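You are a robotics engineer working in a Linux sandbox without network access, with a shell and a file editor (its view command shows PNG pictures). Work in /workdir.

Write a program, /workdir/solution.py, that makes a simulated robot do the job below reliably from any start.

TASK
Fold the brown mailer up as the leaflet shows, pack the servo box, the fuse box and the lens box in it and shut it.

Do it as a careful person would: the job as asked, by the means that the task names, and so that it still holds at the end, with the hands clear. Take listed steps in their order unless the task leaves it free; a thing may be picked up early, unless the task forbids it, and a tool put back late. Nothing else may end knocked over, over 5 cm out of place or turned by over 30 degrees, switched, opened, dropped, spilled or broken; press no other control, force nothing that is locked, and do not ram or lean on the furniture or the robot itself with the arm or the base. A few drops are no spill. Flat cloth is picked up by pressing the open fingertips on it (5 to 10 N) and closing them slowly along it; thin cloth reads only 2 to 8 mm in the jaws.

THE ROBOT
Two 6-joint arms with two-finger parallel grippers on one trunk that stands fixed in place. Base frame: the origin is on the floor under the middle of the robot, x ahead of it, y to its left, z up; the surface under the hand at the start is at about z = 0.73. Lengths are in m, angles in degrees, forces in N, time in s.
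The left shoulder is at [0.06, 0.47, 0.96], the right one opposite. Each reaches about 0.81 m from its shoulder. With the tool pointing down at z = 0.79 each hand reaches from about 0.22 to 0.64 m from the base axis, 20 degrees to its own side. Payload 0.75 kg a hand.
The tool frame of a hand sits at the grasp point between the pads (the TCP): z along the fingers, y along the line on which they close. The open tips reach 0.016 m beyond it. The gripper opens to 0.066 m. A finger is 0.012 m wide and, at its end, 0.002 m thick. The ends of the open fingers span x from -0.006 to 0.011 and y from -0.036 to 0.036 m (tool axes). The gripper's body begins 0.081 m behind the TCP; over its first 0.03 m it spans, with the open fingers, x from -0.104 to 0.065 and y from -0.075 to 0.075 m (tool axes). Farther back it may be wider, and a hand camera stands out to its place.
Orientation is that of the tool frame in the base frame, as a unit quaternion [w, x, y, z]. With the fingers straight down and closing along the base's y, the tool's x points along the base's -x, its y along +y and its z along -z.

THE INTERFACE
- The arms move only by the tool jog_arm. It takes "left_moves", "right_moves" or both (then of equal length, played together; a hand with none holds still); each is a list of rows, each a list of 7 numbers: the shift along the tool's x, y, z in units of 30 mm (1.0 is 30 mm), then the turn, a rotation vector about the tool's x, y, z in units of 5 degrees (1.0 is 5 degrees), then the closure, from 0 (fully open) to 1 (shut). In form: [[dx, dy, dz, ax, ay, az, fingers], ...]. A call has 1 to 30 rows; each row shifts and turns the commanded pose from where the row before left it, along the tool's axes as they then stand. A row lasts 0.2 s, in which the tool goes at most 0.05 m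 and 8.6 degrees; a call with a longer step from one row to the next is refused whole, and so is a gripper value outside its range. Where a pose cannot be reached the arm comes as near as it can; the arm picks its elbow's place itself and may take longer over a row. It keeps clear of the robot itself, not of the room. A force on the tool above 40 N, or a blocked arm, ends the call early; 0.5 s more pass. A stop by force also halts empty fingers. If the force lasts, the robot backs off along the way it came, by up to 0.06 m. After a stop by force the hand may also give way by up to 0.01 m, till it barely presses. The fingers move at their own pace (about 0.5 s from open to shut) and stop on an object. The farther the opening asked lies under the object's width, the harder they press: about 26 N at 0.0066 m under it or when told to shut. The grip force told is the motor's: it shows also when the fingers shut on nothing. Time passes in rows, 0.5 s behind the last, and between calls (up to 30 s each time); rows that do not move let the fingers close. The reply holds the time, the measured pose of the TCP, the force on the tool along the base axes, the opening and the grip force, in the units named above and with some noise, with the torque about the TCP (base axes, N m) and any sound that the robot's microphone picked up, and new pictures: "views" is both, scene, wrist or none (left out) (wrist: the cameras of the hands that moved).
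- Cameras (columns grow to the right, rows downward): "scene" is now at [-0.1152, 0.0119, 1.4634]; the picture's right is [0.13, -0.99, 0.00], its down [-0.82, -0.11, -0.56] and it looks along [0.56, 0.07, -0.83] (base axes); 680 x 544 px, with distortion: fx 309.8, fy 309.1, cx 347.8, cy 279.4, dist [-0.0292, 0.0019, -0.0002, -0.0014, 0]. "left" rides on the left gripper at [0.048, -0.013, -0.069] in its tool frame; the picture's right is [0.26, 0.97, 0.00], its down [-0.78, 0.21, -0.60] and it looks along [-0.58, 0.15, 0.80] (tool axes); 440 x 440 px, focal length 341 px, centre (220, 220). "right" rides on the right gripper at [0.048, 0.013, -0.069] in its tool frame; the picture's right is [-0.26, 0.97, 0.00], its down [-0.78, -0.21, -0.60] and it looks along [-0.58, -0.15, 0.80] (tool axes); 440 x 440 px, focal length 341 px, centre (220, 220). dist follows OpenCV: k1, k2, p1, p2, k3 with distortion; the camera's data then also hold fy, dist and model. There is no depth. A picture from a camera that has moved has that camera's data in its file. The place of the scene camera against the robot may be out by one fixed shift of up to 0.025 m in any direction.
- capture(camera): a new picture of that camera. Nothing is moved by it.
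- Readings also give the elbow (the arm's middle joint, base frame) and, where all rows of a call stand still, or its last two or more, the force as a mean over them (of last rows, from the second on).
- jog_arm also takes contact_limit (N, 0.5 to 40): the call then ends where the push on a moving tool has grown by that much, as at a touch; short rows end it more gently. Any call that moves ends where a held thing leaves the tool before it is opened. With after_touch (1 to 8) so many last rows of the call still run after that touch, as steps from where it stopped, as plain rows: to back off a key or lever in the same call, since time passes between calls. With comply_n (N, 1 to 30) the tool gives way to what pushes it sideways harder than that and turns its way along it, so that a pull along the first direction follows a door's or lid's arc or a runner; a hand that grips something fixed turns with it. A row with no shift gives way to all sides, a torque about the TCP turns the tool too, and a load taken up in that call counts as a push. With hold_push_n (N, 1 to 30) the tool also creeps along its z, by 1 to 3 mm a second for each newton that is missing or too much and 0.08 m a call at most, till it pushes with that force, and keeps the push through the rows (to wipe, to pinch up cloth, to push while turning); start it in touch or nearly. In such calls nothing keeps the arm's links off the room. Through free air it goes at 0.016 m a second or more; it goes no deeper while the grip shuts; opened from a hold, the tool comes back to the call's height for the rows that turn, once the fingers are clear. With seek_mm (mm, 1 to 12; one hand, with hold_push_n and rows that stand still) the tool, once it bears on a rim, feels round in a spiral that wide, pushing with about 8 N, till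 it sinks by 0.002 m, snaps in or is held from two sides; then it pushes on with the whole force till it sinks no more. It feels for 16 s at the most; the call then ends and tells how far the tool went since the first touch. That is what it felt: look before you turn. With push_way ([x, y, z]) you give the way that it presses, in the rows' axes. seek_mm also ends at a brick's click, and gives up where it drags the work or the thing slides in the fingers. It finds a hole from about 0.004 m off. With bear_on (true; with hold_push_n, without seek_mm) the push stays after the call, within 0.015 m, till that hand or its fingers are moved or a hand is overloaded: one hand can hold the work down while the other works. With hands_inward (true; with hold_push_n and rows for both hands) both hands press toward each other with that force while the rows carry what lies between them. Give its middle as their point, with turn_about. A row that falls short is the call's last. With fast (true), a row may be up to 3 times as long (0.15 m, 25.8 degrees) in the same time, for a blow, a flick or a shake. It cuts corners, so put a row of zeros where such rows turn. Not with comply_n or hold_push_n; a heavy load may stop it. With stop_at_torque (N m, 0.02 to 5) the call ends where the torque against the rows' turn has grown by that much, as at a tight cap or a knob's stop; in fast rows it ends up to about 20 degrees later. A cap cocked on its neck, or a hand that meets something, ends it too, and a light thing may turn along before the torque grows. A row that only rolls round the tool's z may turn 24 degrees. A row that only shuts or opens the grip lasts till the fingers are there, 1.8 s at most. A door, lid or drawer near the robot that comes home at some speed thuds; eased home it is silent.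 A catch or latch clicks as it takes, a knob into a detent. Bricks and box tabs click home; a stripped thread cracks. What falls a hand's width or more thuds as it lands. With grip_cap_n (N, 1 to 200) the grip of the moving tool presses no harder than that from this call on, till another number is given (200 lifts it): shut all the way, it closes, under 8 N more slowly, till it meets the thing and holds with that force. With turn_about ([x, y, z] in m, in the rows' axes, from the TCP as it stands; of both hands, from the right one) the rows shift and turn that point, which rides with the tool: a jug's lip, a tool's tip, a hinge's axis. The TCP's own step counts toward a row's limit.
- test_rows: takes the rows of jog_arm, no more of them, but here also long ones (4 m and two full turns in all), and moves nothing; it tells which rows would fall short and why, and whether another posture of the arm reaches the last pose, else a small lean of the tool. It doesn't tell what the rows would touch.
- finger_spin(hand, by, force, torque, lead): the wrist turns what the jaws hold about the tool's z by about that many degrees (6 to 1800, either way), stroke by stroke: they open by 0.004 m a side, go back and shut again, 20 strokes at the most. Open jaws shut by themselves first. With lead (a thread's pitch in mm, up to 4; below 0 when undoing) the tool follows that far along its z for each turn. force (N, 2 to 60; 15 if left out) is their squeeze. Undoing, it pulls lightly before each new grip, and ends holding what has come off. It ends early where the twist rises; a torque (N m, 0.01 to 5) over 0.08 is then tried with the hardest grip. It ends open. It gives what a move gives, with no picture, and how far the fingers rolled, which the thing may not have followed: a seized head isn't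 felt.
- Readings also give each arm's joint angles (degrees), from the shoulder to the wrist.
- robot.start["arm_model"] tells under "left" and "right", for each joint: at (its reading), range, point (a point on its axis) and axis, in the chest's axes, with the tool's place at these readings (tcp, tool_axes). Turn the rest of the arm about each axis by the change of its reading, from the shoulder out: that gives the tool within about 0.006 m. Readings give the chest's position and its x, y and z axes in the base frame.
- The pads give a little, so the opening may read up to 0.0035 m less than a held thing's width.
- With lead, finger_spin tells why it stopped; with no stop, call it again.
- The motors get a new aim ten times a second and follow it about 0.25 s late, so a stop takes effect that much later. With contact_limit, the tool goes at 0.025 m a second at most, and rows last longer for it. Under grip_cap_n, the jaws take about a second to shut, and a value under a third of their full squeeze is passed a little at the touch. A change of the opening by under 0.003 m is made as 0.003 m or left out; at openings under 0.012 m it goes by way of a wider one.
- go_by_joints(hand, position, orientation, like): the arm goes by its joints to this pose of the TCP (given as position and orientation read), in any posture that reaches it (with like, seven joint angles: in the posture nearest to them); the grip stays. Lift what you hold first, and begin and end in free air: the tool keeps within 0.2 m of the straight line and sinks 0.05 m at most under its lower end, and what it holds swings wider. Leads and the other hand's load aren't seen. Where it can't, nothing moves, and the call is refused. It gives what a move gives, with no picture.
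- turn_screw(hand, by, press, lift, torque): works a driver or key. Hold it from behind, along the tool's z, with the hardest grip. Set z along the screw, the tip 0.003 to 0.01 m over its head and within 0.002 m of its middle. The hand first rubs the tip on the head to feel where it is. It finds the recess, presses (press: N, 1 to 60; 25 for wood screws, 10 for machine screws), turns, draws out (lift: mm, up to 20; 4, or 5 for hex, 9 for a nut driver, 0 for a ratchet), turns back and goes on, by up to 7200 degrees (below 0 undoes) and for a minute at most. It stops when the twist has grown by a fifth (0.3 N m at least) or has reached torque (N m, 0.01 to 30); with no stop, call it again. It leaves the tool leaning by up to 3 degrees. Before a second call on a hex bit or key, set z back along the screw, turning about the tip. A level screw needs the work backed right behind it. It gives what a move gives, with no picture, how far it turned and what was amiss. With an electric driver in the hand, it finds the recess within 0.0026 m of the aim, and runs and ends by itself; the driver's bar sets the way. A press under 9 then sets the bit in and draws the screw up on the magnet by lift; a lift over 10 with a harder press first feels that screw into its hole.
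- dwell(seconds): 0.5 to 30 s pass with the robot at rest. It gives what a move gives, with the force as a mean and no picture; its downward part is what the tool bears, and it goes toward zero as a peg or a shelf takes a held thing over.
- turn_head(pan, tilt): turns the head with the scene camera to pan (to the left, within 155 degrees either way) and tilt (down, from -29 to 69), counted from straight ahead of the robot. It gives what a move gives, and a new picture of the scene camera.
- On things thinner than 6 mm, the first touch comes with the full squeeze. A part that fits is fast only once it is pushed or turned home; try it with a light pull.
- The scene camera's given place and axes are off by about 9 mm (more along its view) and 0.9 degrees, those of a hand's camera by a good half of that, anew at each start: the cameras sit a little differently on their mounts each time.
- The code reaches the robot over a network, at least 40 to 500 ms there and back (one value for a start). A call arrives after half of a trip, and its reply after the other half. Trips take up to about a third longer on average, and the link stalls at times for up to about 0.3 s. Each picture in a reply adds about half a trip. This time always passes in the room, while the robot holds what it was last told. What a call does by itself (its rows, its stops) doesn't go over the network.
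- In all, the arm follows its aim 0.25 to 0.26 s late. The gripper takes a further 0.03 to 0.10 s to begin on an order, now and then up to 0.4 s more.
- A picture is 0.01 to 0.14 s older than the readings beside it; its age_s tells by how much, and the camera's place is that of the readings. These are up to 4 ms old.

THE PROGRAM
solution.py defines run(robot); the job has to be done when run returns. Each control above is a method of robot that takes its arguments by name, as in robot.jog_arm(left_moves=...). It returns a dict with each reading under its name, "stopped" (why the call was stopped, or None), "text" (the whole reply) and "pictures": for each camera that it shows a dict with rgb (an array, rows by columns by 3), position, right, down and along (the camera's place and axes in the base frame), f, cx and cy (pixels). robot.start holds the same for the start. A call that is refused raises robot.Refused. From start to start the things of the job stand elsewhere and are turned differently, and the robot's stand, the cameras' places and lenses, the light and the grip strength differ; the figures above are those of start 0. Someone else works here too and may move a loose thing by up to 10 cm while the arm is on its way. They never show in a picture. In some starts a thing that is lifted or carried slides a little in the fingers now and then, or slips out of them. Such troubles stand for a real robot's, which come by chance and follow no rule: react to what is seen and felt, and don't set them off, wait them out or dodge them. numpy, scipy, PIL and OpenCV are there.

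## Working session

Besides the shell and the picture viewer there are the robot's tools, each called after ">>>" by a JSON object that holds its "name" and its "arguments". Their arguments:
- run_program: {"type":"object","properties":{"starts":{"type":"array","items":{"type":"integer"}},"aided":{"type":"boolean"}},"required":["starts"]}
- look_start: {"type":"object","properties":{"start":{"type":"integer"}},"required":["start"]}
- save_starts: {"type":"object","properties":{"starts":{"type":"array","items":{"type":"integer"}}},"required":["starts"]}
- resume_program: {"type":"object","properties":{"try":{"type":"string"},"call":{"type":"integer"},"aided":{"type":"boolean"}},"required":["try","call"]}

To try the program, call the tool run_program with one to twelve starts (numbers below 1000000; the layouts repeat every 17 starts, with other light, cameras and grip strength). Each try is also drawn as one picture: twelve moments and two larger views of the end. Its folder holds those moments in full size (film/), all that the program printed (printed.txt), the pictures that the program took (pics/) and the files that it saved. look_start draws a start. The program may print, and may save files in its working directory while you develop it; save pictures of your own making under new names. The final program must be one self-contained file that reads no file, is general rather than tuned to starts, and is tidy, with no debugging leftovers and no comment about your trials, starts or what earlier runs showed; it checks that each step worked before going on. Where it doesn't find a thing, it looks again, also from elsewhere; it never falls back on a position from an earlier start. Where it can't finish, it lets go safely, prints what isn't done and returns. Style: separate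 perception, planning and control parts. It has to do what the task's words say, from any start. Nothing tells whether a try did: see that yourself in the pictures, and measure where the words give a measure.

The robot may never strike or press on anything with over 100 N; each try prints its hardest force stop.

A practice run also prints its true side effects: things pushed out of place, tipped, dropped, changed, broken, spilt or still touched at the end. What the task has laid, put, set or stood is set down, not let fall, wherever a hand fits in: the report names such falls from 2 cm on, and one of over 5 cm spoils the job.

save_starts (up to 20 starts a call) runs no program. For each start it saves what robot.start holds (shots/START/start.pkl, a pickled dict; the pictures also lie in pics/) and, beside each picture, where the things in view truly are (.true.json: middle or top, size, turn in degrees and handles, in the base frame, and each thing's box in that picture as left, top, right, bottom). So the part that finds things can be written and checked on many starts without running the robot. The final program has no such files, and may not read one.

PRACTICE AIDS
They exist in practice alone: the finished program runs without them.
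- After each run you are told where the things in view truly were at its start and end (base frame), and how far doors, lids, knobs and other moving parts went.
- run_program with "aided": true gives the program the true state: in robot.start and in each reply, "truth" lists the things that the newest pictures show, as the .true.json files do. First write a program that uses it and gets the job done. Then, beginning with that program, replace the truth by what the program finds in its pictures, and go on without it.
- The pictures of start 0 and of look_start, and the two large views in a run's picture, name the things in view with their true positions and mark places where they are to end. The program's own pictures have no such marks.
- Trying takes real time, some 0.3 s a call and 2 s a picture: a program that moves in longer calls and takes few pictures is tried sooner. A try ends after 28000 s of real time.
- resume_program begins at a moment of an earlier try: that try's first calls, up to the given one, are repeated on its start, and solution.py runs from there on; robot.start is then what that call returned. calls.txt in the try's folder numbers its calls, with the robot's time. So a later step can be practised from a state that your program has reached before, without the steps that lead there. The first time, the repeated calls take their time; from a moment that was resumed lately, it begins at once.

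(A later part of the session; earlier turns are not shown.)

```bash
cd /workdir; dev/S 078_start4 078_start7; dev/L 078_start7 0 181 | grep -v calibrate/travel | cut -c1-170
```

```text
--- 078_start4
== 0 t=0 STEP find the mailer and calibrate the arms M306,60,1 
== 3 t=4 calibrate the arms M306,60,1 
== 42 t=74 STEP lay the blank out within reach M306,60,1 
== 42 t=74 tow the blank M306,60,1 
== 75 t=117 tow the blank M289,21,0 
== 123 t=211 STEP lift the edges of the side walls M278,9,0 
== 123 t=211 fold the right inner part M278,9,0 
== 150 t=260 fold the left inner part M279,13,0 ri=24
== 177 t=312 STEP raise the back wall M279,8,0 li=29 ri=24
== 177 t=312 fold the back part M279,8,0 li=29 ri=24
== 177 t=312 fold the left wing part M279,8,0 li=29 ri=24
== 224 t=401 fold the back part M266,9,2 b=37 lw=8 li=29 rt=-4 ri=12
== 236 t=446 STEP raise the front wall M267,8,2 b=76 lw=8 rt=-4 ri=12
== 241 t=460 move the boxes out of the way M267,7,2 b=75 ri=18
== 253 t=485 fold the front part M267,7,2 b=75 ri=18
== 253 t=485 tow the mailer M267,7,2 b=75 ri=18
== 271 t=513 tow the mailer M266,0,3 b=74 ri=18
== 281 t=525 tow the mailer M266,0,3 b=74 ri=18
While trying to fold the front part: could not tow the mailer.
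== 298 t=548 fold the front part M266,0,3 lw=8 li=28 ri=18
== 298 t=548 tow the mailer M266,0,3 lw=8 li=28 ri=18
== 345 t=622 fold the front part M395,-3,-7 f=7 b=69 li=28 ri=18
== 345 t=622 tow the mailer M395,-3,-7 f=7 b=69 li=28 ri=18
== 355 t=631 tow the mailer M395,-3,-7 f=7 b=69 li=28 ri=18
== 365 t=640 tow the mailer M396,-3,-7 f=7 b=69 ri=18
While trying to fold the front part: could not tow the mailer.
RESULT STOPPED in raise the front wall: could not fold the front part t=666 cpu=73 M396,-5,-6 li=28 ri=19
--- 078_start7
== 0 t=0 STEP find the mailer and calibrate the arms M347,-14,37 
== 3 t=4 calibrate the arms M347,-14,37 
== 44 t=88 STEP lay the blank out within reach M347,-14,37 
== 44 t=88 tow the blank M347,-14,37 
== 56 t=108 move the boxes out of the way M347,-14,37 
== 90 t=173 tow the blank M318,-105,26 
== 111 t=205 tow the blank M304,-107,24 
== 132 t=237 tow the blank M303,-103,23 
== 153 t=270 tow the blank M300,-94,21 
RESULT STOPPED in lay the blank out within reach: could not tow the blank t=318 cpu=34 M297,-90,19 
== 0 t=0 STEP find the mailer and calibrate the arms M347,-14,37 
#1 jump | M347,-14,37 
#2 jump | M347,-14,37 
== 3 t=4 calibrate the arms M347,-14,37 
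#6 LOOK calibrate left 1.1s dP4.6,10.4,-0.1 
#9 LOOK calibrate left 1.1s dP4.8,3.4,-0.0 
#12 LOOK calibrate left 1.3s dP3.5,5.5,-0.1 
#15 LOOK calibrate left 1.1s dP3.1,6.1,0.0 
#18 LOOK calibrate left 1.0s dP2.7,6.0,0.0 
#21 LOOK calibrate left 1.0s dP2.5,5.3,0.0 
#22 calibrate/go_home/travel l:180,376,212 e-1,0,-1 F6,-2,1 w66.1/0 | M347,-14,37 
#26 LOOK calibrate right 1.1s dP2.1,4.0,-0.1 
#29 LOOK calibrate right 1.0s dP2.7,4.6,-0.0 
#32 LOOK calibrate right 1.2s dP5.4,3.7,0.3 
#35 LOOK calibrate right 1.2s dP6.2,4.2,0.3 
#38 LOOK calibrate right 1.3s dP5.5,3.0,0.2 
#41 LOOK calibrate right 1.0s dP5.4,2.9,0.2 
#42 calibrate/go_home/travel r:-273,-265,221 e26,13,8 F5,3,1 w66.1/0 | M347,-14,37 
#43 calibrate/go_home/travel r:-301,-259,215 e0,1,2 F5,2,0 w66.1/0 | M347,-14,37 
== 44 t=88 STEP lay the blank out within reach M347,-14,37 
== 44 t=88 tow the blank M347,-14,37 
#47 find_box/inspect/travel r:-44,-239,112 e-2,-2,1 F-10,-7,-0 w66.1/0 | M347,-14,37 
#48 SIGHT check_boxes/find_box/inspect right servo True 507,-249,0 true 503,-252,739,179
#49 search_views/go_home/travel r:-301,-258,214 e-0,1,1 F4,3,1 w66.1/0 | M347,-14,37 
#51 find_box/inspect/travel l:99,266,111 e-2,-0,-0 F-4,3,1 w66.1/0 | M347,-14,37 
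#52 SIGHT check_boxes/find_box/inspect left fuse True 312,280,150 true 310,279,739,149
#53 search_views/go_home/travel l:182,379,212 e0,0,-1 F4,-2,-0 w66.1/0 | M347,-14,37 
#55 find_box/inspect/travel l:58,218,111 e-0,0,-0 F-4,4,1 w66.1/0 | M347,-14,37 
#56 SIGHT check_boxes/find_box/inspect left lens True 317,213,14 true 314,212,739,-167
== 56 t=108 move the boxes out of the way M347,-14,37 
#57 pick/go_home/travel l:180,379,213 e-1,0,-0 F4,-3,0 w66.1/0 | M347,-14,37 
#58 transfer/pick/travel r:-21,-284,76 e0,-2,-1 F-9,-6,0 w53.9/0 | M347,-14,37 
#59 SIGHT park/transfer/pick right servo True 506,-250,0 true 503,-252,739,179
#60 park/transfer/pick r:-22,-285,31 e0,-2,-1 F2,1,3 w53.9/0 | M347,-14,37 
#61 transfer/pick/land r:-23,-283,5 e-1,-2,-2 F-3,-2,2 w53.9/0 | M347,-14,37 
#62 transfer/pick/grip r:-22,-283,5 e-0,-2,-2 F-2,-1,2 w35.1/14 | M347,-14,37 
#63 make_room/park/transfer r:-22,-284,32 e1,-1,-0 F8,3,-3 w35.1/13 | M347,-14,37 
#64 make_room/park/transfer r:-4,-292,37 e-0,-1,0 F-10,-4,2 w35.1/14 | M347,-14,37 
#65 make_room/park/transfer r:-2,-292,14 e1,-2,1 F-7,-4,2 w35.1/14 | M347,-14,37 
#66 make_room/park/transfer r:-2,-292,9 e1,-1,2 F-7,-4,3 w35.1/13 | M347,-14,37 
#67 park/transfer/grip r:-1,-292,9 e1,-1,2 F3,1,-0 w41.2/0 | M347,-14,37 
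#68 make_room/park/transfer r:-2,-293,78 e1,-1,1 F-1,-0,-4 w41.2/0 | M347,-14,37 
#69 SIGHT make_room/park/transfer right servo True 527,-245,90 true 522,-246,739,-90
#70 tow/go_home/travel r:-301,-259,214 e-0,1,1 F4,2,1 w66.1/0 | M347,-14,37 
#71 bear_on/approach/travel l:86,76,94 e0,0,1 F-3,5,2 w66.1/0 | M347,-14,37 
#73 LOOK anchor/bear_on/approach left 1.1s dP5.7,2.3,0.3 
#74 anchor/bear_on/approach l:86,53,20 e-1,3,2 F-4,4,2 w66.1/0 | M347,-14,37 
#75 anchor/bear_on/land l:87,43,16 e4,-2,10 F-7,7,16 w65.8/0 | M352,-20,37 
#76 anchor/bear_on/press l:87,43,16 e3,-2,10 F2,-0,18 w64.4/0 | M352,-20,37 
#77 anchor/bear_on/press l:87,44,15 e3,-2,9 F5,-4,26 w62.9/0 | M351,-20,37 
#78 tow/tow/press l:87,44,16 e3,-2,9 F3,-2,11 w64.4/0 | M351,-20,37 
#79 tow/tow/press l:87,43,16 e3,-2,10 F2,-1,9 w65.3/0 | M351,-20,37 
#80 tow/tow l:16,-23,16 e12,4,10 F-2,11,19 w65.8/0 | M329,-99,26 
#81 tow/tow l:2,-20,17 e12,2,11 F8,-1,10 w65.5/0 | M319,-105,27 
#82 tow/tow l:2,-20,17 e11,-0,11 F8,-5,8 w65.5/0 | M319,-105,27 
#83 tow/tow l:1,-19,16 e-1,-2,10 F-7,8,22 w65.3/0 | M318,-105,26 
#84 tow/tow/press l:2,-19,15 e-1,-2,9 F-0,-0,25 w64.7/0 | M318,-105,26 
#85 tow/tow/press l:2,-19,15 e-1,-2,9 F0,-2,29 w64.1/0 | M318,-105,26 
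#87 LOOK tow/tow left 1.5s dP5.9,2.6,0.5 
#88 go_home/travel/retire l:85,74,79 e0,-0,-2 F5,-6,-3 w66.1/0 | M318,-105,26 
#89 tow/go_home/travel l:177,475,212 e-1,1,-1 F4,-3,-0 w66.1/0 | M318,-105,26 
#90 LOOK tow  0.3s dP6.0,2.6,0.4 
== 90 t=173 tow the blank M318,-105,26 
#92 bear_on/approach/travel l:84,75,89 e-1,-1,1 F-4,6,2 w66.1/0 | M318,-105,26 
#94 LOOK anchor/bear_on/approach left 1.0s dP6.6,2.8,0.5 
#95 anchor/bear_on/approach l:86,51,16 e-0,1,2 F-4,7,2 w66.1/0 | M318,-105,26 
#96 anchor/bear_on/land l:85,49,7 e-1,0,1 F-3,7,2 w66.1/0 | M318,-105,26 
#97 anchor/bear_on/press l:85,52,3 e-2,2,-3 F1,-1,7 w65.8/0 | M318,-105,27 
#98 anchor/bear_on/press l:84,53,3 e-3,4,-3 F4,-5,18 w65.8/0 | M317,-104,27 
#99 tow/tow/press l:84,54,3 e-3,4,-3 F5,-8,4 w65.8/0 | M317,-103,26 
#100 tow/tow/press l:84,54,3 e-3,4,-3 F2,-1,2 w65.8/0 | M317,-103,26 
#101 tow/tow l:78,70,3 e-1,8,-3 F-4,8,16 w65.8/0 | M306,-103,24 
#102 tow/tow l:76,64,3 e-2,10,-3 F-3,11,15 w65.8/0 | M306,-109,24 
#103 tow/tow l:75,62,3 e-2,9,-3 F-4,10,14 w65.8/0 | M307,-111,24 
#104 tow/tow l:74,66,3 e-4,3,-3 F5,-8,2 w66.1/0 | M305,-108,24 
#105 tow/tow/press l:74,67,3 e-4,4,-3 F-0,-1,14 w66.1/0 | M304,-108,24 
#106 tow/tow/press l:74,67,3 e-4,4,-3 F2,-6,20 w66.1/0 | M304,-108,24 
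#108 LOOK tow/tow left 1.3s dP7.2,1.3,0.4 
#109 go_home/travel/retire l:97,86,80 e-1,0,0 F5,-6,-3 w66.1/0 | M304,-107,24 
#110 tow/go_home/travel l:170,480,213 e-1,1,0 F4,-3,0 w66.1/0 | M304,-107,24 
#111 LOOK tow  0.3s dP6.9,0.7,0.4 
== 111 t=205 tow the blank M304,-107,24 
#113 bear_on/approach/travel l:86,76,88 e-1,1,-0 F-4,6,2 w66.1/0 | M304,-107,24 
#115 LOOK anchor/bear_on/approach left 0.9s dP7.0,1.3,0.4 
#116 anchor/bear_on/approach l:85,51,13 e-1,1,-1 F-4,6,3 w66.1/0 | M304,-107,24 
#117 anchor/bear_on/land l:86,49,6 e-0,0,0 F-4,7,3 w66.1/0 | M304,-107,24 
#118 anchor/bear_on/press l:86,50,3 e-1,1,-3 F6,-8,8 w66.1/0 | M304,-107,24 
#119 anchor/bear_on/press l:86,51,3 e-2,2,-3 F7,-9,18 w66.1/0 | M303,-106,24 
#120 tow/tow/press l:85,52,3 e-3,3,-2 F4,-6,6 w66.1/0 | M303,-105,24 
#121 tow/tow/press l:85,53,4 e-3,3,-2 F3,-4,2 w66.1/0 | M303,-105,24 
#122 tow/tow l:92,67,3 e2,8,-3 F-7,8,15 w65.5/0 | M303,-100,23 
#123 tow/tow l:93,63,3 e6,12,-3 F-7,10,14 w65.5/0 | M306,-104,23 
#124 tow/tow l:93,60,3 e12,15,-3 F-4,9,16 w65.5/0 | M307,-105,23 
#125 tow/tow l:91,63,4 e2,4,-2 F6,-7,1 w66.1/0 | M304,-104,23 
#126 tow/tow/press l:91,64,3 e2,5,-3 F3,-5,13 w66.1/0 | M304,-104,23 
#127 tow/tow/press l:91,64,3 e2,5,-3 F1,-3,19 w66.1/0 | M304,-104,23 
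#129 LOOK tow/tow left 0.9s dP3.1,5.1,0.1 
#130 go_home/travel/retire l:96,80,80 e-1,1,-1 F5,-6,-2 w66.1/0 | M303,-103,23 
#131 tow/go_home/travel l:157,476,213 e-2,1,-0 F4,-2,0 w66.1/0 | M303,-103,23 
#132 LOOK tow  0.3s dP3.8,4.6,0.1 
== 132 t=237 tow the blank M303,-103,23 
#134 bear_on/approach/travel l:86,74,89 e1,-1,1 F-2,3,2 w66.1/0 | M303,-103,23 
#136 LOOK anchor/bear_on/approach left 1.0s dP3.6,5.1,0.2 
#137 anchor/bear_on/approach l:86,49,15 e1,-1,1 F-3,6,3 w66.1/0 | M303,-103,23 
#138 anchor/bear_on/land l:86,51,5 e0,1,-1 F0,-1,2 w66.1/0 | M303,-103,23 
#139 anchor/bear_on/press l:86,53,3 e-1,2,-3 F2,-3,9 w65.8/0 | M303,-102,23 
#140 anchor/bear_on/press l:85,55,3 e-2,3,-3 F6,-9,17 w65.8/0 | M301,-101,22 
#141 tow/tow/press l:85,56,3 e-3,4,-2 F3,-2,6 w65.8/0 | M300,-100,22 
#142 tow/tow/press l:85,55,4 e-2,4,-2 F0,1,2 w66.1/0 | M300,-100,22 
#143 tow/tow l:97,60,3 e7,8,-3 F-8,6,12 w65.8/0 | M303,-92,20 
#144 tow/tow l:97,59,3 e15,14,-3 F-6,11,14 w65.8/0 | M304,-93,20 
#145 tow/tow l:97,57,3 e24,18,-3 F-1,7,14 w65.8/0 | M306,-96,21 
#146 tow/tow l:92,61,4 e3,6,-2 F6,-7,2 w66.1/0 | M301,-95,21 
#147 tow/tow/press l:92,61,3 e2,6,-3 F2,-1,16 w66.1/0 | M300,-94,21 
#148 tow/tow/press l:92,61,3 e2,6,-3 F2,-3,21 w66.1/0 | M300,-94,21 
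#150 LOOK tow/tow left 1.0s dP0.9,6.8,0.2 
#151 go_home/travel/retire l:96,71,80 e-0,1,-1 F5,-7,-3 w66.1/0 | M300,-94,21 
#152 tow/go_home/travel l:143,468,213 e-2,1,-0 F4,-2,1 w66.1/0 | M300,-94,21 
#153 LOOK tow  0.4s dP1.1,6.9,0.0 
== 153 t=270 tow the blank M300,-94,21 
#155 check_boxes/inspect/travel r:121,-198,113 e-2,0,2 F-12,-6,0 w66.1/0 | M300,-94,21 
#156 SIGHT make_room/check_boxes/inspect right servo True 521,-238,90 true 522,-246,739,-90
#157 check_boxes/inspect/travel l:78,274,110 e-3,1,-2 F-4,4,1 w66.1/0 | M300,-94,21 
#158 SIGHT make_room/check_boxes/inspect left lens True 312,218,12 true 314,212,739,-167
#159 tow/go_home/travel l:144,467,213 e-2,1,0 F4,-2,0 w66.1/0 | M300,-94,21 
#160 tow/go_home/travel r:-143,-279,216 e0,1,3 F4,3,2 w66.1/0 | M300,-94,21 
#161 bear_on/approach/travel l:84,74,89 e-2,-2,0 F-5,6,2 w66.1/0 | M300,-94,21 
#163 LOOK anchor/bear_on/approach left 1.0s dP1.4,7.1,0.5 
#164 anchor/bear_on/approach l:86,52,14 e-1,2,0 F-4,6,3 w66.1/0 | M300,-94,21 
#165 anchor/bear_on/land l:85,49,5 e-1,0,-1 F-4,6,3 w66.1/0 | M300,-94,21 
#166 anchor/bear_on/press l:84,50,4 e-2,1,-2 F0,1,10 w65.8/0 | M300,-93,21 
#167 anchor/bear_on/press l:84,50,3 e-2,1,-3 F7,-9,18 w65.8/0 | M300,-93,21 
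#168 tow/tow/press l:84,51,4 e-3,2,-2 F2,-1,8 w66.1/0 | M299,-92,21 
#169 tow/tow/press l:84,51,4 e-3,2,-2 F1,-1,3 w66.1/0 | M299,-92,21 
#170 tow/tow l:86,45,3 e1,2,-3 F-6,7,11 w66.1/0 | M299,-92,19 
#171 tow/tow l:86,44,3 e3,4,-3 F-6,9,12 w66.1/0 | M299,-93,19 
#172 tow/tow l:86,43,3 e5,4,-3 F-3,7,12 w66.1/0 | M299,-93,19 
#173 tow/tow l:86,44,3 e2,1,-3 F5,-8,7 w66.1/0 | M299,-93,19 
#174 tow/tow/press l:86,45,3 e1,2,-3 F5,-8,12 w66.1/0 | M298,-92,19 
#175 tow/tow/press l:86,46,3 e1,3,-3 F1,-3,19 w66.1/0 | M298,-91,19 
#177 LOOK tow/tow left 0.8s dP-0.8,8.2,0.1 
#178 go_home/travel/retire l:95,66,78 e0,2,-2 F6,-7,-4 w66.1/0 | M297,-90,19 
#179 tow/go_home/travel l:131,465,212 e-1,0,-1 F5,-2,1 w66.1/0 | M297,-90,19 
#180 LOOK tow  0.3s dP-0.4,7.5,0.1 
RESULT STOPPED in lay the blank out within reach: could not tow the blank t=318 cpu=34 M297,-90,19 
```

```bash
cd /workdir; dev/L 078_start4 42 385 | grep -v -E 'calibrate/travel|go_home/travel|inspect/travel' | grep -E 'tow|==|While|LOOK|anchor|bear_on' | cut -c1-150 | head -120
```

```text
#56 bear_on/approach/travel l:85,75,89 e-1,-0,0 F-5,4,1 w66.0/0 | M306,60,1 
#58 LOOK anchor/bear_on/approach left 1.0s dP4.3,0.2,-0.2 
#59 anchor/bear_on/approach l:85,50,14 e-1,0,0 F-5,4,2 w66.0/0 | M306,60,1 
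#60 anchor/bear_on/land l:86,49,6 e-1,-1,-0 F-4,4,4 w66.0/0 | M306,60,1 
#61 anchor/bear_on/press l:85,50,4 e-2,0,-2 F1,-3,8 w66.0/0 | M306,60,0 
#62 anchor/bear_on/press l:85,50,4 e-2,0,-2 F6,-7,18 w66.0/0 | M306,60,0 
#63 tow/tow/press l:85,50,4 e-2,0,-2 F1,-1,4 w66.0/0 | M306,60,0 
#64 tow/tow/press l:85,51,4 e-2,1,-2 F-1,-1,-0 w66.0/0 | M306,61,0 
#65 tow/tow l:53,-8,4 e-1,1,-2 F-2,8,11 w66.0/0 | M290,19,0 
#66 tow/tow l:53,-9,4 e-3,2,-2 F-1,8,10 w66.0/0 | M290,19,0 
#67 tow/tow l:53,-11,4 e-4,1,-2 F-5,10,12 w66.0/0 | M290,17,0 
#68 tow/tow l:52,-8,4 e-3,1,-2 F4,-6,1 w66.0/0 | M289,19,0 
#69 tow/tow/press l:51,-8,4 e-3,2,-2 F1,-3,13 w66.0/0 | M289,20,0 
#70 tow/tow/press l:51,-8,4 e-3,2,-2 F2,-6,20 w66.0/0 | M289,20,0 
#72 LOOK tow/tow left 0.9s dP1.1,-6.0,-0.0 
#75 LOOK tow  0.3s dP1.0,-7.0,-0.2 
== 75 t=117 tow the blank M289,21,0 
#77 bear_on/approach/travel l:85,74,88 e-1,-1,-1 F-5,6,1 w66.0/0 | M289,21,0 
#79 LOOK anchor/bear_on/approach left 0.9s dP1.0,-5.7,-0.2 
#80 anchor/bear_on/approach l:84,49,14 e-2,-1,-0 F-5,5,3 w66.0/0 | M289,21,0 
#81 anchor/bear_on/land l:87,50,6 e-1,-1,-0 F-5,4,3 w66.0/0 | M289,21,0 
#82 anchor/bear_on/press l:86,51,4 e-1,0,-2 F3,-5,9 w66.0/0 | M289,21,0 
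#83 anchor/bear_on/press l:86,51,4 e-1,1,-2 F4,-6,18 w66.0/0 | M289,21,0 
#84 tow/tow/press l:86,52,4 e-1,1,-2 F0,-2,7 w66.0/0 | M289,22,0 
#85 tow/tow/press l:86,52,4 e-1,1,-2 F2,-3,0 w66.0/0 | M288,22,0 
#86 tow/tow l:75,39,4 e-2,2,-2 F-2,9,11 w66.0/0 | M280,9,1 
#87 tow/tow l:75,36,4 e-4,1,-2 F-4,9,13 w66.0/0 | M280,7,1 
#88 tow/tow l:75,35,4 e-6,-1,-2 F-3,6,11 w66.0/0 | M279,6,0 
#89 tow/tow l:74,38,4 e-3,1,-2 F4,-7,1 w66.0/0 | M279,8,0 
#90 tow/tow/press l:74,39,4 e-3,2,-2 F1,-3,14 w66.0/0 | M278,8,0 
#91 tow/tow/press l:73,39,4 e-3,2,-2 F1,-4,18 w66.0/0 | M278,9,0 
#93 LOOK tow/tow left 0.8s dP0.6,-5.9,-0.3 
#96 LOOK tow  0.3s dP1.2,-6.5,-0.2 
#99 LOOK calibrate left 1.1s dP1.1,-6.3,-0.3 
#102 LOOK calibrate left 1.1s dP1.1,-6.9,-0.3 
#106 LOOK calibrate left 1.0s dP1.4,-6.7,-0.3 
#111 LOOK calibrate right 1.0s dP1.4,-6.5,-0.3 
#114 LOOK calibrate right 1.1s dP1.1,-6.5,-0.3 
#118 LOOK calibrate right 1.0s dP1.2,-6.6,-0.2 
== 123 t=211 STEP lift the edges of the side walls M278,9,0 
== 123 t=211 fold the right inner part M278,9,0 
#127 LOOK lift_edge/nip/approach right 1.0s dP-0.4,-6.7,-0.1 
#150 LOOK lift_edge/measure right 1.9s dP0.3,-5.6,-0.3 
== 150 t=260 fold the left inner part M279,13,0 ri=24
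#154 LOOK lift_edge/nip/approach left 0.9s dP-0.0,-6.5,-0.2 
#177 LOOK lift_edge/measure left 1.7s dP0.4,-7.4,-0.3 
== 177 t=312 STEP raise the back wall M279,8,0 li=29 ri=24
== 177 t=312 fold the back part M279,8,0 li=29 ri=24
== 177 t=312 fold the left wing part M279,8,0 li=29 ri=24
#180 LOOK lift_edge/nip/approach left 0.9s dP0.4,-7.2,-0.3 
#203 LOOK by_the_wing/lift_edge/measure left 1.7s dP1.5,-8.0,-0.3 
#204 bear_on/approach/travel r:1,-186,85 e1,-1,0 F0,-1,3 w65.6/0 | M275,8,-1 lw=26 li=29 ri=24
#206 LOOK anchor/bear_on/approach right 1.0s dP1.1,-6.4,-0.3 
#207 anchor/bear_on/approach r:-1,-155,15 e-1,-2,1 F-1,-3,4 w65.6/0 | M275,8,-1 lw=26 li=29 ri=24
#208 anchor/bear_on/land r:1,-152,7 e1,-1,1 F-2,-3,4 w65.6/0 | M275,8,-1 lw=26 li=29 ri=24
#209 anchor/bear_on/press r:1,-154,4 e0,-4,-2 F1,2,6 w66.0/1 | M275,7,-1 lw=26 li=29 ri=23
#210 anchor/bear_on/press r:1,-155,4 e-0,-4,-2 F1,4,17 w66.0/1 | M275,7,-1 lw=26 li=29 ri=22
#213 LOOK by_the_wing/swing_back_up/approach left 1.0s dP0.7,-6.0,-0.2 ri=25~1(20)! 
#224 LOOK by_the_wing/measure left 4.3s dP3.2,-7.1,0.2 rt=-0~0(-4)! ri=25~1(12)! 
== 224 t=401 fold the back part M266,9,2 b=37 lw=8 li=29 rt=-4 ri=12
#227 LOOK by_the_tuck/bend/approach left 0.9s dP1.2,-6.8,0.2 rt=-0~0(-4)! ri=25~1(12)! 
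#236 LOOK by_the_tuck/measure left 2.0s dP1.6,-5.1,0.1 rt=-0~0(-4)! ri=25~2(12)! 
== 236 t=446 STEP raise the front wall M267,8,2 b=76 lw=8 rt=-4 ri=12
== 241 t=460 move the boxes out of the way M267,7,2 b=75 ri=18
== 253 t=485 fold the front part M267,7,2 b=75 ri=18
== 253 t=485 tow the mailer M267,7,2 b=75 ri=18
#254 bear_on/approach/travel r:35,-195,79 e38,-5,-4 F5,3,-4 w66.0/0 | M267,7,2 b=75 ri=18
#255 bear_on/approach/travel r:1,-186,86 e1,-1,1 F6,2,-4 w66.0/0 | M267,7,2 b=75 ri=18
#257 LOOK anchor/bear_on/approach right 0.9s dP1.4,-5.2,-0.2 
#258 anchor/bear_on/approach r:-1,-154,16 e-0,-1,2 F-2,-4,3 w66.0/0 | M267,7,2 b=75 ri=18
#259 anchor/bear_on/land r:1,-153,7 e0,-1,1 F-1,-3,4 w66.0/0 | M267,7,2 b=75 ri=18
#260 anchor/bear_on/press r:-1,-155,4 e-1,-2,-2 F2,3,6 w66.0/0 | M266,7,2 b=75 ri=18
#261 anchor/bear_on/press r:-1,-155,3 e-1,-2,-2 F1,3,20 w66.0/0 | M266,7,2 b=75 ri=18
#262 tow/tow/press r:-1,-155,4 e-1,-3,-2 F-0,1,6 w66.0/0 | M266,7,2 b=75 ri=18
#263 tow/tow/press r:-1,-155,4 e-2,-2,-2 F-2,-0,-0 w66.0/0 | M266,7,2 b=75 ri=18
#264 keep_in_place/tow/tow r:98,-166,1 e-7,-5,-4 F-17,-10,17 w64.0/0 | M266,0,3 b=74 ri=18
#265 keep_in_place/tow/tow r:109,-163,1 e-3,-7,-5 F-13,-10,13 w64.8/0 | M266,0,3 b=74 ri=18
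#266 keep_in_place/tow/tow r:110,-163,1 e2,-9,-4 F2,-1,2 w66.0/0 | M266,0,3 b=74 ri=18
#267 keep_in_place/tow/tow r:103,-165,1 e-3,-4,-5 F5,4,-3 w65.8/0 | M266,0,3 b=74 ri=18
#268 tow/tow/press r:102,-165,1 e-3,-4,-5 F2,1,12 w66.0/0 | M266,0,3 b=74 ri=18
#269 tow/tow/press r:102,-165,1 e-3,-4,-5 F2,1,18 w66.0/0 | M266,0,3 b=74 ri=18
#271 LOOK keep_in_place/tow/tow right 1.2s dP1.1,-6.6,-0.1 rbe=2~4 rw=-1~3 ri=19~5 
== 271 t=513 tow the mailer M266,0,3 b=74 ri=18
#272 tow/tow/press r:102,-157,1 e-3,-4,-4 F-0,0,4 w65.8/0 | M266,0,3 b=74 ri=18
#273 tow/tow/press r:102,-156,2 e-3,-3,-4 F-1,0,-1 w66.0/0 | M266,0,3 b=74 ri=18
#274 keep_in_place/tow/tow r:200,-157,1 e-8,0,-5 F-17,-6,14 w64.4/0 | M266,0,3 b=74 ri=18
#275 keep_in_place/tow/tow r:209,-157,1 e-8,1,-5 F-15,-5,13 w64.6/0 | M266,0,3 b=74 ri=18
#276 keep_in_place/tow/tow r:209,-157,1 e-7,2,-5 F-4,1,8 w64.8/0 | M266,0,3 b=74 ri=18
#277 keep_in_place/tow/tow r:206,-159,1 e-3,-1,-5 F8,4,-2 w66.0/0 | M266,0,3 b=74 ri=18
#278 tow/tow/press r:206,-159,1 e-3,-1,-5 F4,3,13 w66.0/0 | M266,0,3 b=74 ri=18
#279 tow/tow/press r:206,-159,1 e-3,-1,-5 F2,2,20 w65.8/0 | M266,0,3 b=74 ri=18
#281 LOOK keep_in_place/tow/tow right 1.2s dP0.7,-6.0,-0.2 rw=-2~3 ri=17~4 
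== 281 t=525 tow the mailer M266,0,3 b=74 ri=18
#282 tow/tow/press r:206,-159,1 e-3,-1,-5 F-1,-0,4 w65.8/0 | M266,0,3 b=74 ri=18
#283 tow/tow/press r:205,-159,1 e-4,-1,-4 F1,-0,-2 w66.0/0 | M266,0,3 b=74 ri=18
#284 keep_in_place/tow/tow r:308,-167,1 e-3,-2,-4 F-19,-7,14 w64.6/0 | M266,0,3 b=74 ri=18
#285 keep_in_place/tow/tow r:312,-167,1 e-2,-3,-5 F-18,-7,13 w64.4/0 | M266,0,3 b=74 li=28
#286 keep_in_place/tow/tow r:312,-167,1 e-1,-4,-5 F-4,-2,12 w64.4/0 | M266,0,3 b=74 li=28
#287 keep_in_place/tow/tow r:310,-168,2 e-2,-2,-4 F13,5,1 w66.0/0 | M266,0,3 b=74 ri=18
#288 tow/tow/press r:309,-168,1 e-2,-2,-5 F0,1,14 w66.0/0 | M266,0,3 b=74 ri=18
#289 tow/tow/press r:309,-168,1 e-2,-2,-5 F1,1,19 w66.0/0 | M266,0,3 b=74 ri=18
#291 LOOK keep_in_place/tow/tow right 1.0s dP0.9,-5.9,-0.4 ri=16~4 
While trying to fold the front part: could not tow the mailer.
#298 LOOK   0.3s dP1.1,-5.8,-0.7 ri=16~3 
== 298 t=548 fold the front part M266,0,3 lw=8 li=28 ri=18
== 298 t=548 tow the mailer M266,0,3 lw=8 li=28 ri=18
#299 bear_on/approach/travel r:-0,-186,85 e-0,-1,-0 F1,-1,3 w66.0/0 | M266,0,3 b=74 ri=18
#301 LOOK anchor/bear_on/approach right 1.1s dP0.9,-5.6,-0.2 
#302 anchor/bear_on/approach r:-1,-155,14 e-1,-2,0 F-2,-3,4 w66.0/0 | M266,0,3 b=74 ri=18
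#303 anchor/bear_on/land r:1,-152,5 e-0,-1,-1 F-2,-3,4 w66.0/0 | M266,0,3 b=74 ri=18
#304 anchor/bear_on/press r:1,-153,4 e-0,-1,-2 F2,3,9 w66.0/0 | M266,0,3 b=74 ri=18
#305 anchor/bear_on/press r:1,-153,4 e-0,-1,-2 F2,1,24 w66.0/0 | M266,0,3 b=74 ri=18
#306 tow/tow/press r:1,-153,4 e-0,-1,-2 F0,0,8 w66.0/0 | M266,0,3 b=74 ri=18
#307 tow/tow/press r:0,-152,5 e-1,-1,-1 F1,-0,2 w66.0/0 | M266,0,3 b=74 ri=18
#308 keep_in_place/tow/tow r:104,-151,4 e-3,0,-2 F-9,-2,13 w66.0/0 | M367,9,2 b=70 ri=18
#309 keep_in_place/tow/tow r:107,-151,4 e-3,1,-2 F-10,-2,12 w66.0/0 | M370,9,2 b=70 ri=18
#310 keep_in_place/tow/tow r:107,-151,4 e-3,1,-2 F-7,0,11 w66.0/0 | M370,9,2 b=70 ri=18
#311 keep_in_place/tow/tow r:107,-151,4 e-0,-0,-2 F7,4,5 w65.6/0 | M371,8,2 b=70 ri=18
#312 tow/tow/press r:107,-152,4 e-1,-0,-2 F4,4,14 w65.6/0 | M371,8,2 b=70 ri=18
#313 tow/tow/press r:107,-152,4 e-1,-0,-2 F4,3,19 w65.6/0 | M371,8,2 b=70 ri=18
```

```bash
cd /workdir; dev/S 078_start0; ls -la --time-style=full-iso runs/078_start*/ | grep -E 'film.png|log.txt|state_0.pkl|runs'
```

```text
--- 078_start0
== 0 t=0 STEP find the mailer and calibrate the arms M343,106,-1 
== 3 t=4 calibrate the arms M343,106,-1 
== 42 t=90 STEP lay the blank out within reach M343,106,-1 
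== 42 t=90 tow the blank M343,106,-1 
== 54 t=114 move the boxes out of the way M343,106,-1 
== 89 t=190 tow the blank M306,49,-2 
== 96 t=204 move the boxes out of the way M306,49,-2 
== 132 t=280 tow the blank M299,44,-2 
== 156 t=320 tow the blank M294,42,-1 
== 180 t=361 tow the blank M289,39,-1 
== 231 t=483 STEP lift the edges of the side walls M289,38,0 
== 231 t=483 fold the right inner part M289,38,0 
== 258 t=542 fold the left inner part M293,44,0 ri=19
== 285 t=605 STEP raise the back wall M296,36,0 li=15
== 285 t=605 fold the back part M296,36,0 li=15
== 285 t=605 fold the left wing part M296,36,0 li=15
== 332 t=714 fold the back part M284,37,3 b=37 lw=6 rt=-4 ri=10
== 344 t=765 STEP raise the front wall M284,36,3 b=76 lw=6 rt=-5 ri=9
== 348 t=776 fold the front part M284,36,3 b=76 lw=6 rt=-4 ri=9
== 348 t=776 tow the mailer M284,36,3 b=76 lw=6 rt=-4 ri=9
== 358 t=791 tow the mailer M303,27,5 b=72 lw=6 rt=-2 ri=15
== 368 t=805 tow the mailer M304,24,4 b=72 lw=6 ri=15
While trying to fold the front part: could not tow the mailer.
== 387 t=840 fold the front part M304,24,4 b=71 lw=6 li=16 ri=15
== 387 t=840 tow the mailer M304,24,4 b=71 lw=6 li=16 ri=15
== 404 t=866 tow the mailer M377,31,2 b=69 ri=15
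== 451 t=967 STEP turn the ears in M408,23,-7 f=63 b=69 li=16 ri=15
== 451 t=967 fold the left back ear part M408,23,-7 f=63 b=69 li=16 ri=15
== 463 t=1011 fold the left front ear part M408,23,-7 f=62 b=62 lbe=85 lw=6 li=16 ri=15
== 475 t=1056 fold the right back ear part M408,23,-7 f=51 b=62 lfe=89 lbe=85 lw=6 li=16 ri=15
== 477 t=1069 tow the mailer M407,23,-7 f=51 b=62 lfe=89 lbe=85 lw=6 li=16
== 495 t=1099 tow the mailer M402,35,-5 f=51 b=62 lfe=89 lbe=85 lw=6 li=16
== 505 t=1112 tow the mailer M397,37,-3 f=51 b=63 lfe=89 lbe=85 lw=5 li=16
While trying to fold the right back ear part: could not tow the mailer.
== 522 t=1141 fold the right back ear part M400,36,-4 f=52 lfe=89 li=15 ri=15
== 522 t=1141 tow the mailer M400,36,-4 f=52 lfe=89 li=15 ri=15
== 551 t=1211 fold the right front ear part M389,35,0 f=51 b=62 lfe=89 lbe=85 lw=5 li=15 rbe=86
== 571 t=1283 STEP fold and lock the side walls M395,45,1 f=63 b=62 lfe=89 lbe=85 lw=5 li=15 rfe=36 rbe=86
== 571 t=1283 lock the left wall M395,45,1 f=63 b=62 lfe=89 lbe=85 lw=5 li=15 rfe=36 rbe=86
== 655 t=1569 lock the left wall M402,-22,8 f=59 b=75 lfe=82 lbe=85 lw=5 li=19 rfe=28
== 745 t=1856 lock the left wall M400,-20,7 f=60 b=75 lfe=87 lbe=85 lw=5 rfe=27 rbe=71 ri=16
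== 835 t=2159 lock the right wall M401,-16,10 f=59 b=75 lfe=83 lbe=85 lw=5 rfe=28 rbe=73 ri=16
== 903 t=2333 lock the right wall M388,36,10 f=58 b=73 lfe=89 lbe=85 lw=5 rbe=73 ri=20
== 967 t=2500 lock the right wall M389,42,8 f=58 b=90 lfe=86 lbe=90 lw=5 li=15 rfe=29 ri=15
RESULT STOPPED in fold and lock the side walls: could not lock the right wall t=2693 cpu=765 M384,38,12 f=58 b=67 lfe=86 lbe=84 lw=4 li=15 rfe=30 ri=15
runs/078_start0/:
-rw-r--r--  1 agent agent  1036206 1970-01-01 00:00:00.000000000 +0000 film.png
-rw-r--r--  1 agent agent    99443 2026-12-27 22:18:21.071165992 +0000 log.txt
-rw-r--r--  1 agent agent    34872 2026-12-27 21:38:38.467097446 +0000 state_0.pkl
runs/078_start4/:
-rw-r--r--  1 agent agent  944488 1970-01-01 00:00:00.000000000 +0000 film.png
-rw-r--r--  1 agent agent   27449 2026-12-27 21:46:59.971076063 +0000 log.txt
-rw-r--r--  1 agent agent   34980 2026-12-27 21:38:38.234009439 +0000 state_0.pkl
runs/078_start7/:
-rw-r--r--  1 agent agent 1057623 1970-01-01 00:00:00.000000000 +0000 film.png
-rw-r--r--  1 agent agent   10735 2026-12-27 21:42:22.579062802 +0000 log.txt
-rw-r--r--  1 agent agent   34838 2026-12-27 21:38:38.556000049 +0000 state_0.pkl
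```

```bash
cd /workdir; dev/L 078_start4 224 257 | cut -c1-170; ls runs/078_start4/pics | sed -n '60,110p' | tr '\n' ' '; ls runs/078_start4/film
```

```text
#224 LOOK by_the_wing/measure left 4.3s dP3.2,-7.1,0.2 rt=-0~0(-4)! ri=25~1(12)! 
== 224 t=401 fold the back part M266,9,2 b=37 lw=8 li=29 rt=-4 ri=12
#225 bend/approach/travel l:242,96,112 e-2,-1,-1 F-6,3,2 w0.0/26 | M267,9,2 b=37 lw=8 rt=-4 ri=12
#227 LOOK by_the_tuck/bend/approach left 0.9s dP1.2,-6.8,0.2 rt=-0~0(-4)! ri=25~1(12)! 
#228 by_the_tuck/bend/approach l:242,55,49 e-3,-1,-1 F-7,4,3 w0.0/26 | M267,8,2 b=37 lw=8 rt=-4 ri=12
#229 by_the_tuck/bend l:87,54,177 e-5,-1,-1 F7,-5,-2 w0.0/26 | M267,8,2,t5 b=80 l=5 lw=8 rt=-3 ri=12
#230 by_the_tuck/bend l:-68,56,130 e-3,1,-2 F1,-1,3 w0.0/26 | M266,8,2 b=132 l=7 lw=8 rt=-4 ri=12
#231 by_the_tuck/bend/wait | M266,8,2 b=133 l=7 lw=8 rt=-4 ri=12
#232 by_the_tuck/bend l:202,57,118 e-2,2,-2 F-7,4,4 w0.0/25 | M267,8,2 b=76 lw=8 rt=-4 ri=12
#233 by_the_tuck/bend/retire l:203,99,182 e-1,2,-0 F7,-4,-3 w0.0/26 | M267,8,2 b=76 lw=8 rt=-4 ri=12
#234 by_the_tuck/measure/travel l:138,105,224 e-1,1,-1 F-8,6,-2 w66.0/0 | M267,8,2 b=76 lw=8 rt=-4 ri=12
#236 LOOK by_the_tuck/measure left 2.0s dP1.6,-5.1,0.1 rt=-0~0(-4)! ri=25~2(12)! 
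== 236 t=446 STEP raise the front wall M267,8,2 b=76 lw=8 rt=-4 ri=12
#237 go_home/travel l:15,397,213 e-0,-0,0 F5,-1,2 w66.0/0 | M267,8,2 b=76 rt=-4 ri=12
#239 inspect/travel/retire r:-2,-184,78 e-0,0,1 F3,4,-5 w65.6/0 | M267,7,2 b=75 ri=18
#240 check_boxes/inspect/travel r:124,-223,112 e-1,-1,1 F-8,-4,1 w65.6/0 | M267,7,2 b=75 ri=18
#241 SIGHT make_room/check_boxes/inspect right servo True 437,-239,162 true 438,-231,739,-18
== 241 t=460 move the boxes out of the way M267,7,2 b=75 ri=18
#242 transfer/pick/travel r:159,-249,77 e-0,-1,0 F6,4,-3 w53.6/0 | M267,7,2 b=75 ri=18
#243 SIGHT park/transfer/pick right servo True 439,-238,162 true 438,-231,739,-18
#244 park/transfer/pick r:161,-248,32 e-1,-0,-0 F0,0,2 w53.6/0 | M267,7,2 b=75 ri=18
#245 transfer/pick/land r:163,-248,8 e0,-0,1 F-6,-4,2 w53.6/0 | M267,7,2 b=75 ri=18
#246 transfer/pick/grip r:165,-247,7 e2,0,0 F-3,-3,2 w35.2/12 | M267,7,2 b=75 ri=18
#247 make_room/park/transfer r:161,-249,33 e-1,-2,1 F6,3,-4 w35.2/13 | M267,7,2 b=75 ri=18
#248 make_room/park/transfer r:198,-248,38 e-0,-1,1 F-7,-4,2 w35.2/12 | M267,7,2 b=75 ri=18
#249 make_room/park/transfer r:200,-247,14 e1,-1,1 F-6,-4,2 w35.2/13 | M267,7,2 b=75 ri=18
#250 make_room/park/transfer r:200,-248,8 e1,-1,1 F-5,-4,3 w35.2/12 | M267,7,2 b=75 ri=18
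#251 park/transfer/grip r:200,-247,8 e1,-1,1 F0,0,-1 w41.2/0 | M267,7,2 b=75 ri=18
#252 make_room/park/transfer r:199,-248,78 e0,-1,1 F0,1,-4 w41.2/0 | M267,7,2 b=75 ri=18
#253 SIGHT make_room/park/transfer right servo True 478,-234,90 true 478,-225,739,-89
== 253 t=485 fold the front part M267,7,2 b=75 ri=18
== 253 t=485 tow the mailer M267,7,2 b=75 ri=18
#254 bear_on/approach/travel r:35,-195,79 e38,-5,-4 F5,3,-4 w66.0/0 | M267,7,2 b=75 ri=18
#255 bear_on/approach/travel r:1,-186,86 e1,-1,1 F6,2,-4 w66.0/0 | M267,7,2 b=75 ri=18
#257 LOOK anchor/bear_on/approach right 0.9s dP1.4,-5.2,-0.2 
048_scene.png 049_scene.json 049_scene.png 051_right.json 051_right.png 054_scene.json 054_scene.png 056_left.json 056_left.png 058_scene.json 058_scene.png 060_left.json 060_left.png 065_scene.json 065_scene.png 066_left.json 066_left.png 081_scene.json 081_scene.png 082_left.json 082_left.png 086_scene.json 086_scene.png 087_scene.json 087_scene.png 089_scene.json 089_scene.png 090_left.json 090_left.png 104_scene.json 104_scene.png 105_left.json 105_left.png 108_scene.json 108_scene.png 110_scene.json 110_scene.png 111_left.json 111_left.png 113_scene.json 113_scene.png 114_left.json 114_left.png 118_scene.json 118_scene.png 119_left.json 119_left.png 124_scene.json 124_scene.png 125_right.json 125_right.png 00_0s.png
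01_63s.png
02_102s.png
03_186s.png
04_260s.png
05_356s.png
06_411s.png
07_525s.png
08_554s.png
09_616s.png
10_640s.png
11_669s.png
```

```bash
cd /workdir; dev/L 078_start0 344 450 | grep -v -E 'calibrate/travel|go_home/travel|inspect/travel' | cut -c1-150 | head -75; cat dev/mont.py
```

```text
#344 LOOK by_the_tuck/measure left 2.2s dP-11.9,-17.8,0.1 t=3~1(0)! rt=-0~0(-5)! ri=3~1(9)! 
== 344 t=765 STEP raise the front wall M284,36,3 b=76 lw=6 rt=-5 ri=9
#348 SIGHT make_room/check_boxes/inspect left lens True 440,342,64 true 447,362,739,-115
== 348 t=776 fold the front part M284,36,3 b=76 lw=6 rt=-4 ri=9
== 348 t=776 tow the mailer M284,36,3 b=76 lw=6 rt=-4 ri=9
#349 tow/tow/press r:2,-157,3 e-0,-4,-3 F-2,-1,8 w65.4/0 | M284,36,3 b=76 lw=6 rt=-4 ri=10
#350 tow/tow/press r:2,-157,4 e0,-3,-2 F-1,-0,1 w65.5/0 | M284,36,3 b=75 lw=6 ri=13
#351 keep_in_place/tow/tow r:107,-170,3 e5,-4,-3 F-6,-1,7 w65.7/0 | M303,27,5 b=72 lw=6 ri=15
#352 keep_in_place/tow/tow r:105,-170,3 e9,-8,-2 F4,3,2 w65.7/0 | M303,27,5 b=72 lw=6 ri=15
#353 keep_in_place/tow/tow r:105,-170,4 e13,-12,-2 F4,1,1 w65.5/0 | M303,27,5 b=72 lw=6 ri=15
#354 keep_in_place/tow/tow r:100,-169,3 e-1,-3,-3 F-4,-2,9 w65.7/0 | M303,27,5 b=72 lw=6 ri=15
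#355 tow/tow/press r:101,-169,2 e0,-4,-4 F3,3,11 w65.5/0 | M303,27,5 b=72 lw=6 ri=15
#356 tow/tow/press r:101,-170,2 e-0,-4,-4 F-0,2,19 w65.3/0 | M303,27,5 b=72 lw=6 rt=-2 ri=15
#358 LOOK keep_in_place/tow/tow right 1.3s dP-9.4,-18.5,0.1 lw=3~3(6)! li=15~3 rbe=6~4(1)! ri=3~1(15)! 
== 358 t=791 tow the mailer M303,27,5 b=72 lw=6 rt=-2 ri=15
#359 tow/tow/press r:75,-160,3 e-1,-4,-3 F2,3,6 w65.7/0 | M303,27,5 b=72 lw=6 ri=15
#360 tow/tow/press r:75,-160,4 e-0,-4,-2 F1,1,-1 w65.7/0 | M303,27,5 b=72 lw=6 ri=15
#361 keep_in_place/tow/tow r:142,-170,1 e-5,-4,-5 F-10,-4,7 w65.8/1 | M304,24,4 b=72 lw=6 ri=15
#362 keep_in_place/tow/tow r:148,-169,0 e-5,-7,-5 F-14,-11,15 w66.0/2 | M304,24,4 b=72 lw=6 ri=15
#363 keep_in_place/tow/tow r:150,-168,0 e-2,-8,-6 F-9,-6,9 w65.8/0 | M304,24,4 b=72 lw=6 ri=15
#364 keep_in_place/tow/tow r:146,-171,0 e-1,-4,-5 F7,4,-1 w65.4/0 | M304,24,4 b=72 lw=6 ri=15
#365 tow/tow/press r:145,-170,1 e-2,-4,-5 F1,-1,14 w65.1/0 | M304,24,4 b=72 lw=6 ri=15
#366 tow/tow/press r:145,-171,0 e-2,-4,-5 F-1,-1,19 w65.3/0 | M304,24,4 b=72 lw=6 ri=15
#368 LOOK keep_in_place/tow/tow right 1.3s dP-11.4,-18.5,0.1 lbe=2~3 lw=2~3(6)! li=15~4 rbe=9~5(1)! rw=1~3 ri=4~1(15)! 
== 368 t=805 tow the mailer M304,24,4 b=72 lw=6 ri=15
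#369 tow/tow/press r:147,-167,1 e-2,-4,-5 F-1,-1,5 w65.3/0 | M304,24,4 b=72 lw=6 ri=15
#370 tow/tow/press r:147,-166,1 e-3,-4,-5 F0,0,-1 w65.7/0 | M304,24,4 b=72 lw=6 ri=15
#371 keep_in_place/tow/tow r:217,-177,1 e-3,-3,-5 F-12,-4,11 w64.5/0 | M304,24,4 b=71 lw=6 li=16 ri=15
#372 keep_in_place/tow/tow r:221,-177,1 e-2,-6,-5 F-13,-8,12 w66.0/1 | M304,24,4 b=71 lw=6 li=16 ri=15
#373 keep_in_place/tow/tow r:222,-178,0 e-0,-9,-5 F-9,-7,12 w66.0/1 | M304,24,4 b=71 lw=6 li=16 ri=15
#374 keep_in_place/tow/tow r:218,-178,1 e-2,-4,-5 F10,4,-1 w65.9/1 | M304,24,4 b=71 lw=6 li=16 ri=15
#375 tow/tow/press r:218,-179,0 e-2,-4,-6 F2,0,12 w65.3/0 | M304,24,4 b=71 lw=6 li=16 ri=15
#376 tow/tow/press r:218,-179,0 e-2,-4,-6 F-1,-0,18 w65.3/0 | M304,24,4 b=71 lw=6 li=16 ri=15
#378 LOOK keep_in_place/tow/tow right 1.2s dP-11.3,-18.8,0.1 lbe=2~3 lw=4~3 li=15~4 rbe=8~3(1)! rw=1~3 ri=4~1(15)! 
While trying to fold the front part: could not tow the mailer.
#379 let_go/grip l:133,310,111 e1,-0,-0 F-1,0,1 w66.0/0 | M304,24,4 b=71 lw=6 li=16 ri=15
#380 let_go/back_out l:151,312,167 e-2,3,-1 F-0,0,-4 w66.0/0 | M304,24,4 b=72 lw=6 ri=15
#381 let_go/travel l:7,398,214 e-0,2,1 F4,-3,1 w66.0/0 | M304,24,4 b=72 ri=15
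#382 let_go/jump | M304,24,4 b=72 ri=15
#383 let_go/grip r:222,-174,6 e1,-0,-0 F-1,-1,-3 w65.7/0 | M304,24,4 b=72 ri=15
#384 let_go/back_out r:210,-206,57 e-0,-1,-0 F8,4,-4 w65.7/0 | M304,24,4 b=72 ri=15
#385 let_go/travel r:-57,-404,213 e0,-2,0 F4,2,1 w65.7/0 | M304,24,4 b=71 lw=6 li=16 ri=15
#386 let_go/jump | M304,24,4 b=71 lw=6 li=16 ri=15
#387 LOOK   0.3s dP-10.5,-18.8,0.3 lbe=2~2(-0)! ri=5~1(15)! 
== 387 t=840 fold the front part M304,24,4 b=71 lw=6 li=16 ri=15
== 387 t=840 tow the mailer M304,24,4 b=71 lw=6 li=16 ri=15
#388 bear_on/approach/travel r:-0,-185,83 e-0,-1,-2 F-4,-4,2 w65.7/0 | M304,24,4 b=72 ri=15
#390 LOOK anchor/bear_on/approach right 0.9s dP-10.5,-17.4,-0.6 t=3~2(0)! ri=8~1(15)! 
#391 anchor/bear_on/approach r:0,-153,13 e0,0,-1 F-4,-3,4 w65.7/0 | M304,24,4 b=72 ri=15
#392 anchor/bear_on/land r:1,-152,6 e2,1,0 F-1,-1,3 w65.7/0 | M304,24,4 b=72 ri=15
#393 anchor/bear_on/press r:0,-153,3 e0,0,-3 F4,4,6 w65.3/0 | M304,23,4 b=72 ri=15
#394 anchor/bear_on/press r:0,-153,3 e1,-0,-3 F4,3,22 w65.4/0 | M304,23,4 b=72 ri=15
#395 tow/tow/press r:0,-153,3 e1,-0,-2 F2,2,5 w65.5/0 | M304,23,4 b=72 ri=15
#396 tow/tow/press r:-0,-154,4 e0,-0,-2 F2,2,-2 w65.4/0 | M304,23,4 b=72 ri=15
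#397 keep_in_place/tow/tow r:73,-152,3 e-2,-2,-3 F-10,-4,12 w66.0/2 | M375,32,3 b=69 ri=15
#398 keep_in_place/tow/tow r:76,-151,3 e-2,-3,-3 F-9,-3,14 w66.0/2 | M377,33,3 b=69 ri=15
#399 keep_in_place/tow/tow r:78,-150,3 e-0,-3,-3 F-7,-3,12 w66.0/1 | M380,33,3 b=69 ri=15
#400 keep_in_place/tow/tow r:74,-152,3 e-1,-1,-3 F5,4,-0 w65.3/0 | M378,32,2 b=69 ri=15
#401 tow/tow/press r:73,-153,3 e-3,-2,-3 F-3,-2,17 w65.3/0 | M377,31,2 b=69 ri=15
#402 tow/tow/press r:73,-152,3 e-2,-2,-3 F-4,-2,23 w65.5/0 | M377,31,2 b=69 ri=15
#404 LOOK keep_in_place/tow/tow right 0.9s dP-8.5,-18.8,-0.4 ri=8~1(15)! 
== 404 t=866 tow the mailer M377,31,2 b=69 ri=15
#405 tow/tow/press r:4,-153,3 e-2,-2,-3 F-2,-2,10 w65.9/1 | M377,31,2 b=69 ri=15
#406 tow/tow/press r:4,-153,3 e-2,-2,-3 F-4,-3,3 w65.7/0 | M377,31,2 b=69 ri=15
#407 keep_in_place/tow/tow r:11,-153,3 e1,-2,-2 F-5,-4,12 w66.0/1 | M381,32,3 b=69 ri=15
#408 keep_in_place/tow/tow r:12,-152,3 e2,-4,-3 F-6,-8,13 w66.0/1 | M381,32,3 b=69 ri=15
#409 keep_in_place/tow/tow r:12,-152,3 e4,-6,-2 F-5,-7,13 w66.0/1 | M382,33,3 b=69 ri=15
#410 keep_in_place/tow/tow r:11,-152,3 e0,-2,-3 F2,3,8 w65.1/0 | M381,32,2 b=69 ri=15
#411 tow/tow/press r:11,-152,3 e0,-2,-3 F3,3,13 w65.4/0 | M381,32,2 b=69 ri=15
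#412 tow/tow/press r:11,-152,3 e0,-2,-3 F4,2,21 w65.5/0 | M381,32,2 b=69 ri=15
#414 LOOK keep_in_place/tow/tow right 1.0s dP-8.6,-18.6,-0.3 ri=8~1(15)! 
#415 nip/approach/travel l:-91,-9,85 e-2,1,-2 F-4,8,2 w66.0/0 | M381,32,2 b=69 ri=15
#417 LOOK nip/approach left 1.0s dP-11.1,-16.9,-0.4 ri=11~1(15)! 
#418 nip/approach l:-87,-35,11 e-0,0,-1 F-4,5,3 w66.0/0 | M381,31,2 b=69 ri=15
#419 nip/land l:-86,-35,4 e-1,0,-0 F-3,7,3 w66.0/0 | M381,31,2 b=69 ri=15
import sys
from PIL import Image, ImageDraw
def mont(files,out,cols=3,scale=1.0):
    ims=[Image.open(f).convert('RGB') for f in files]
    ims=[i.resize((int(i.width*scale),int(i.height*scale)),Image.LANCZOS) for i in ims]
    w=max(i.width for i in ims);h=max(i.height for i in ims)
    W=Image.new('RGB',(w*cols,h*((len(ims)+cols-1)//cols)))
    for k,i in enumerate(ims):
        ImageDraw.Draw(i).text((3,3),files[k].split('/')[-1],fill=(255,255,0))
        W.paste(i,((k%cols)*w,(k//cols)*h))
    W.save(out)
if __name__=='__main__':
    mont(sys.argv[4:],sys.argv[1],int(sys.argv[2]),float(sys.argv[3]))
```

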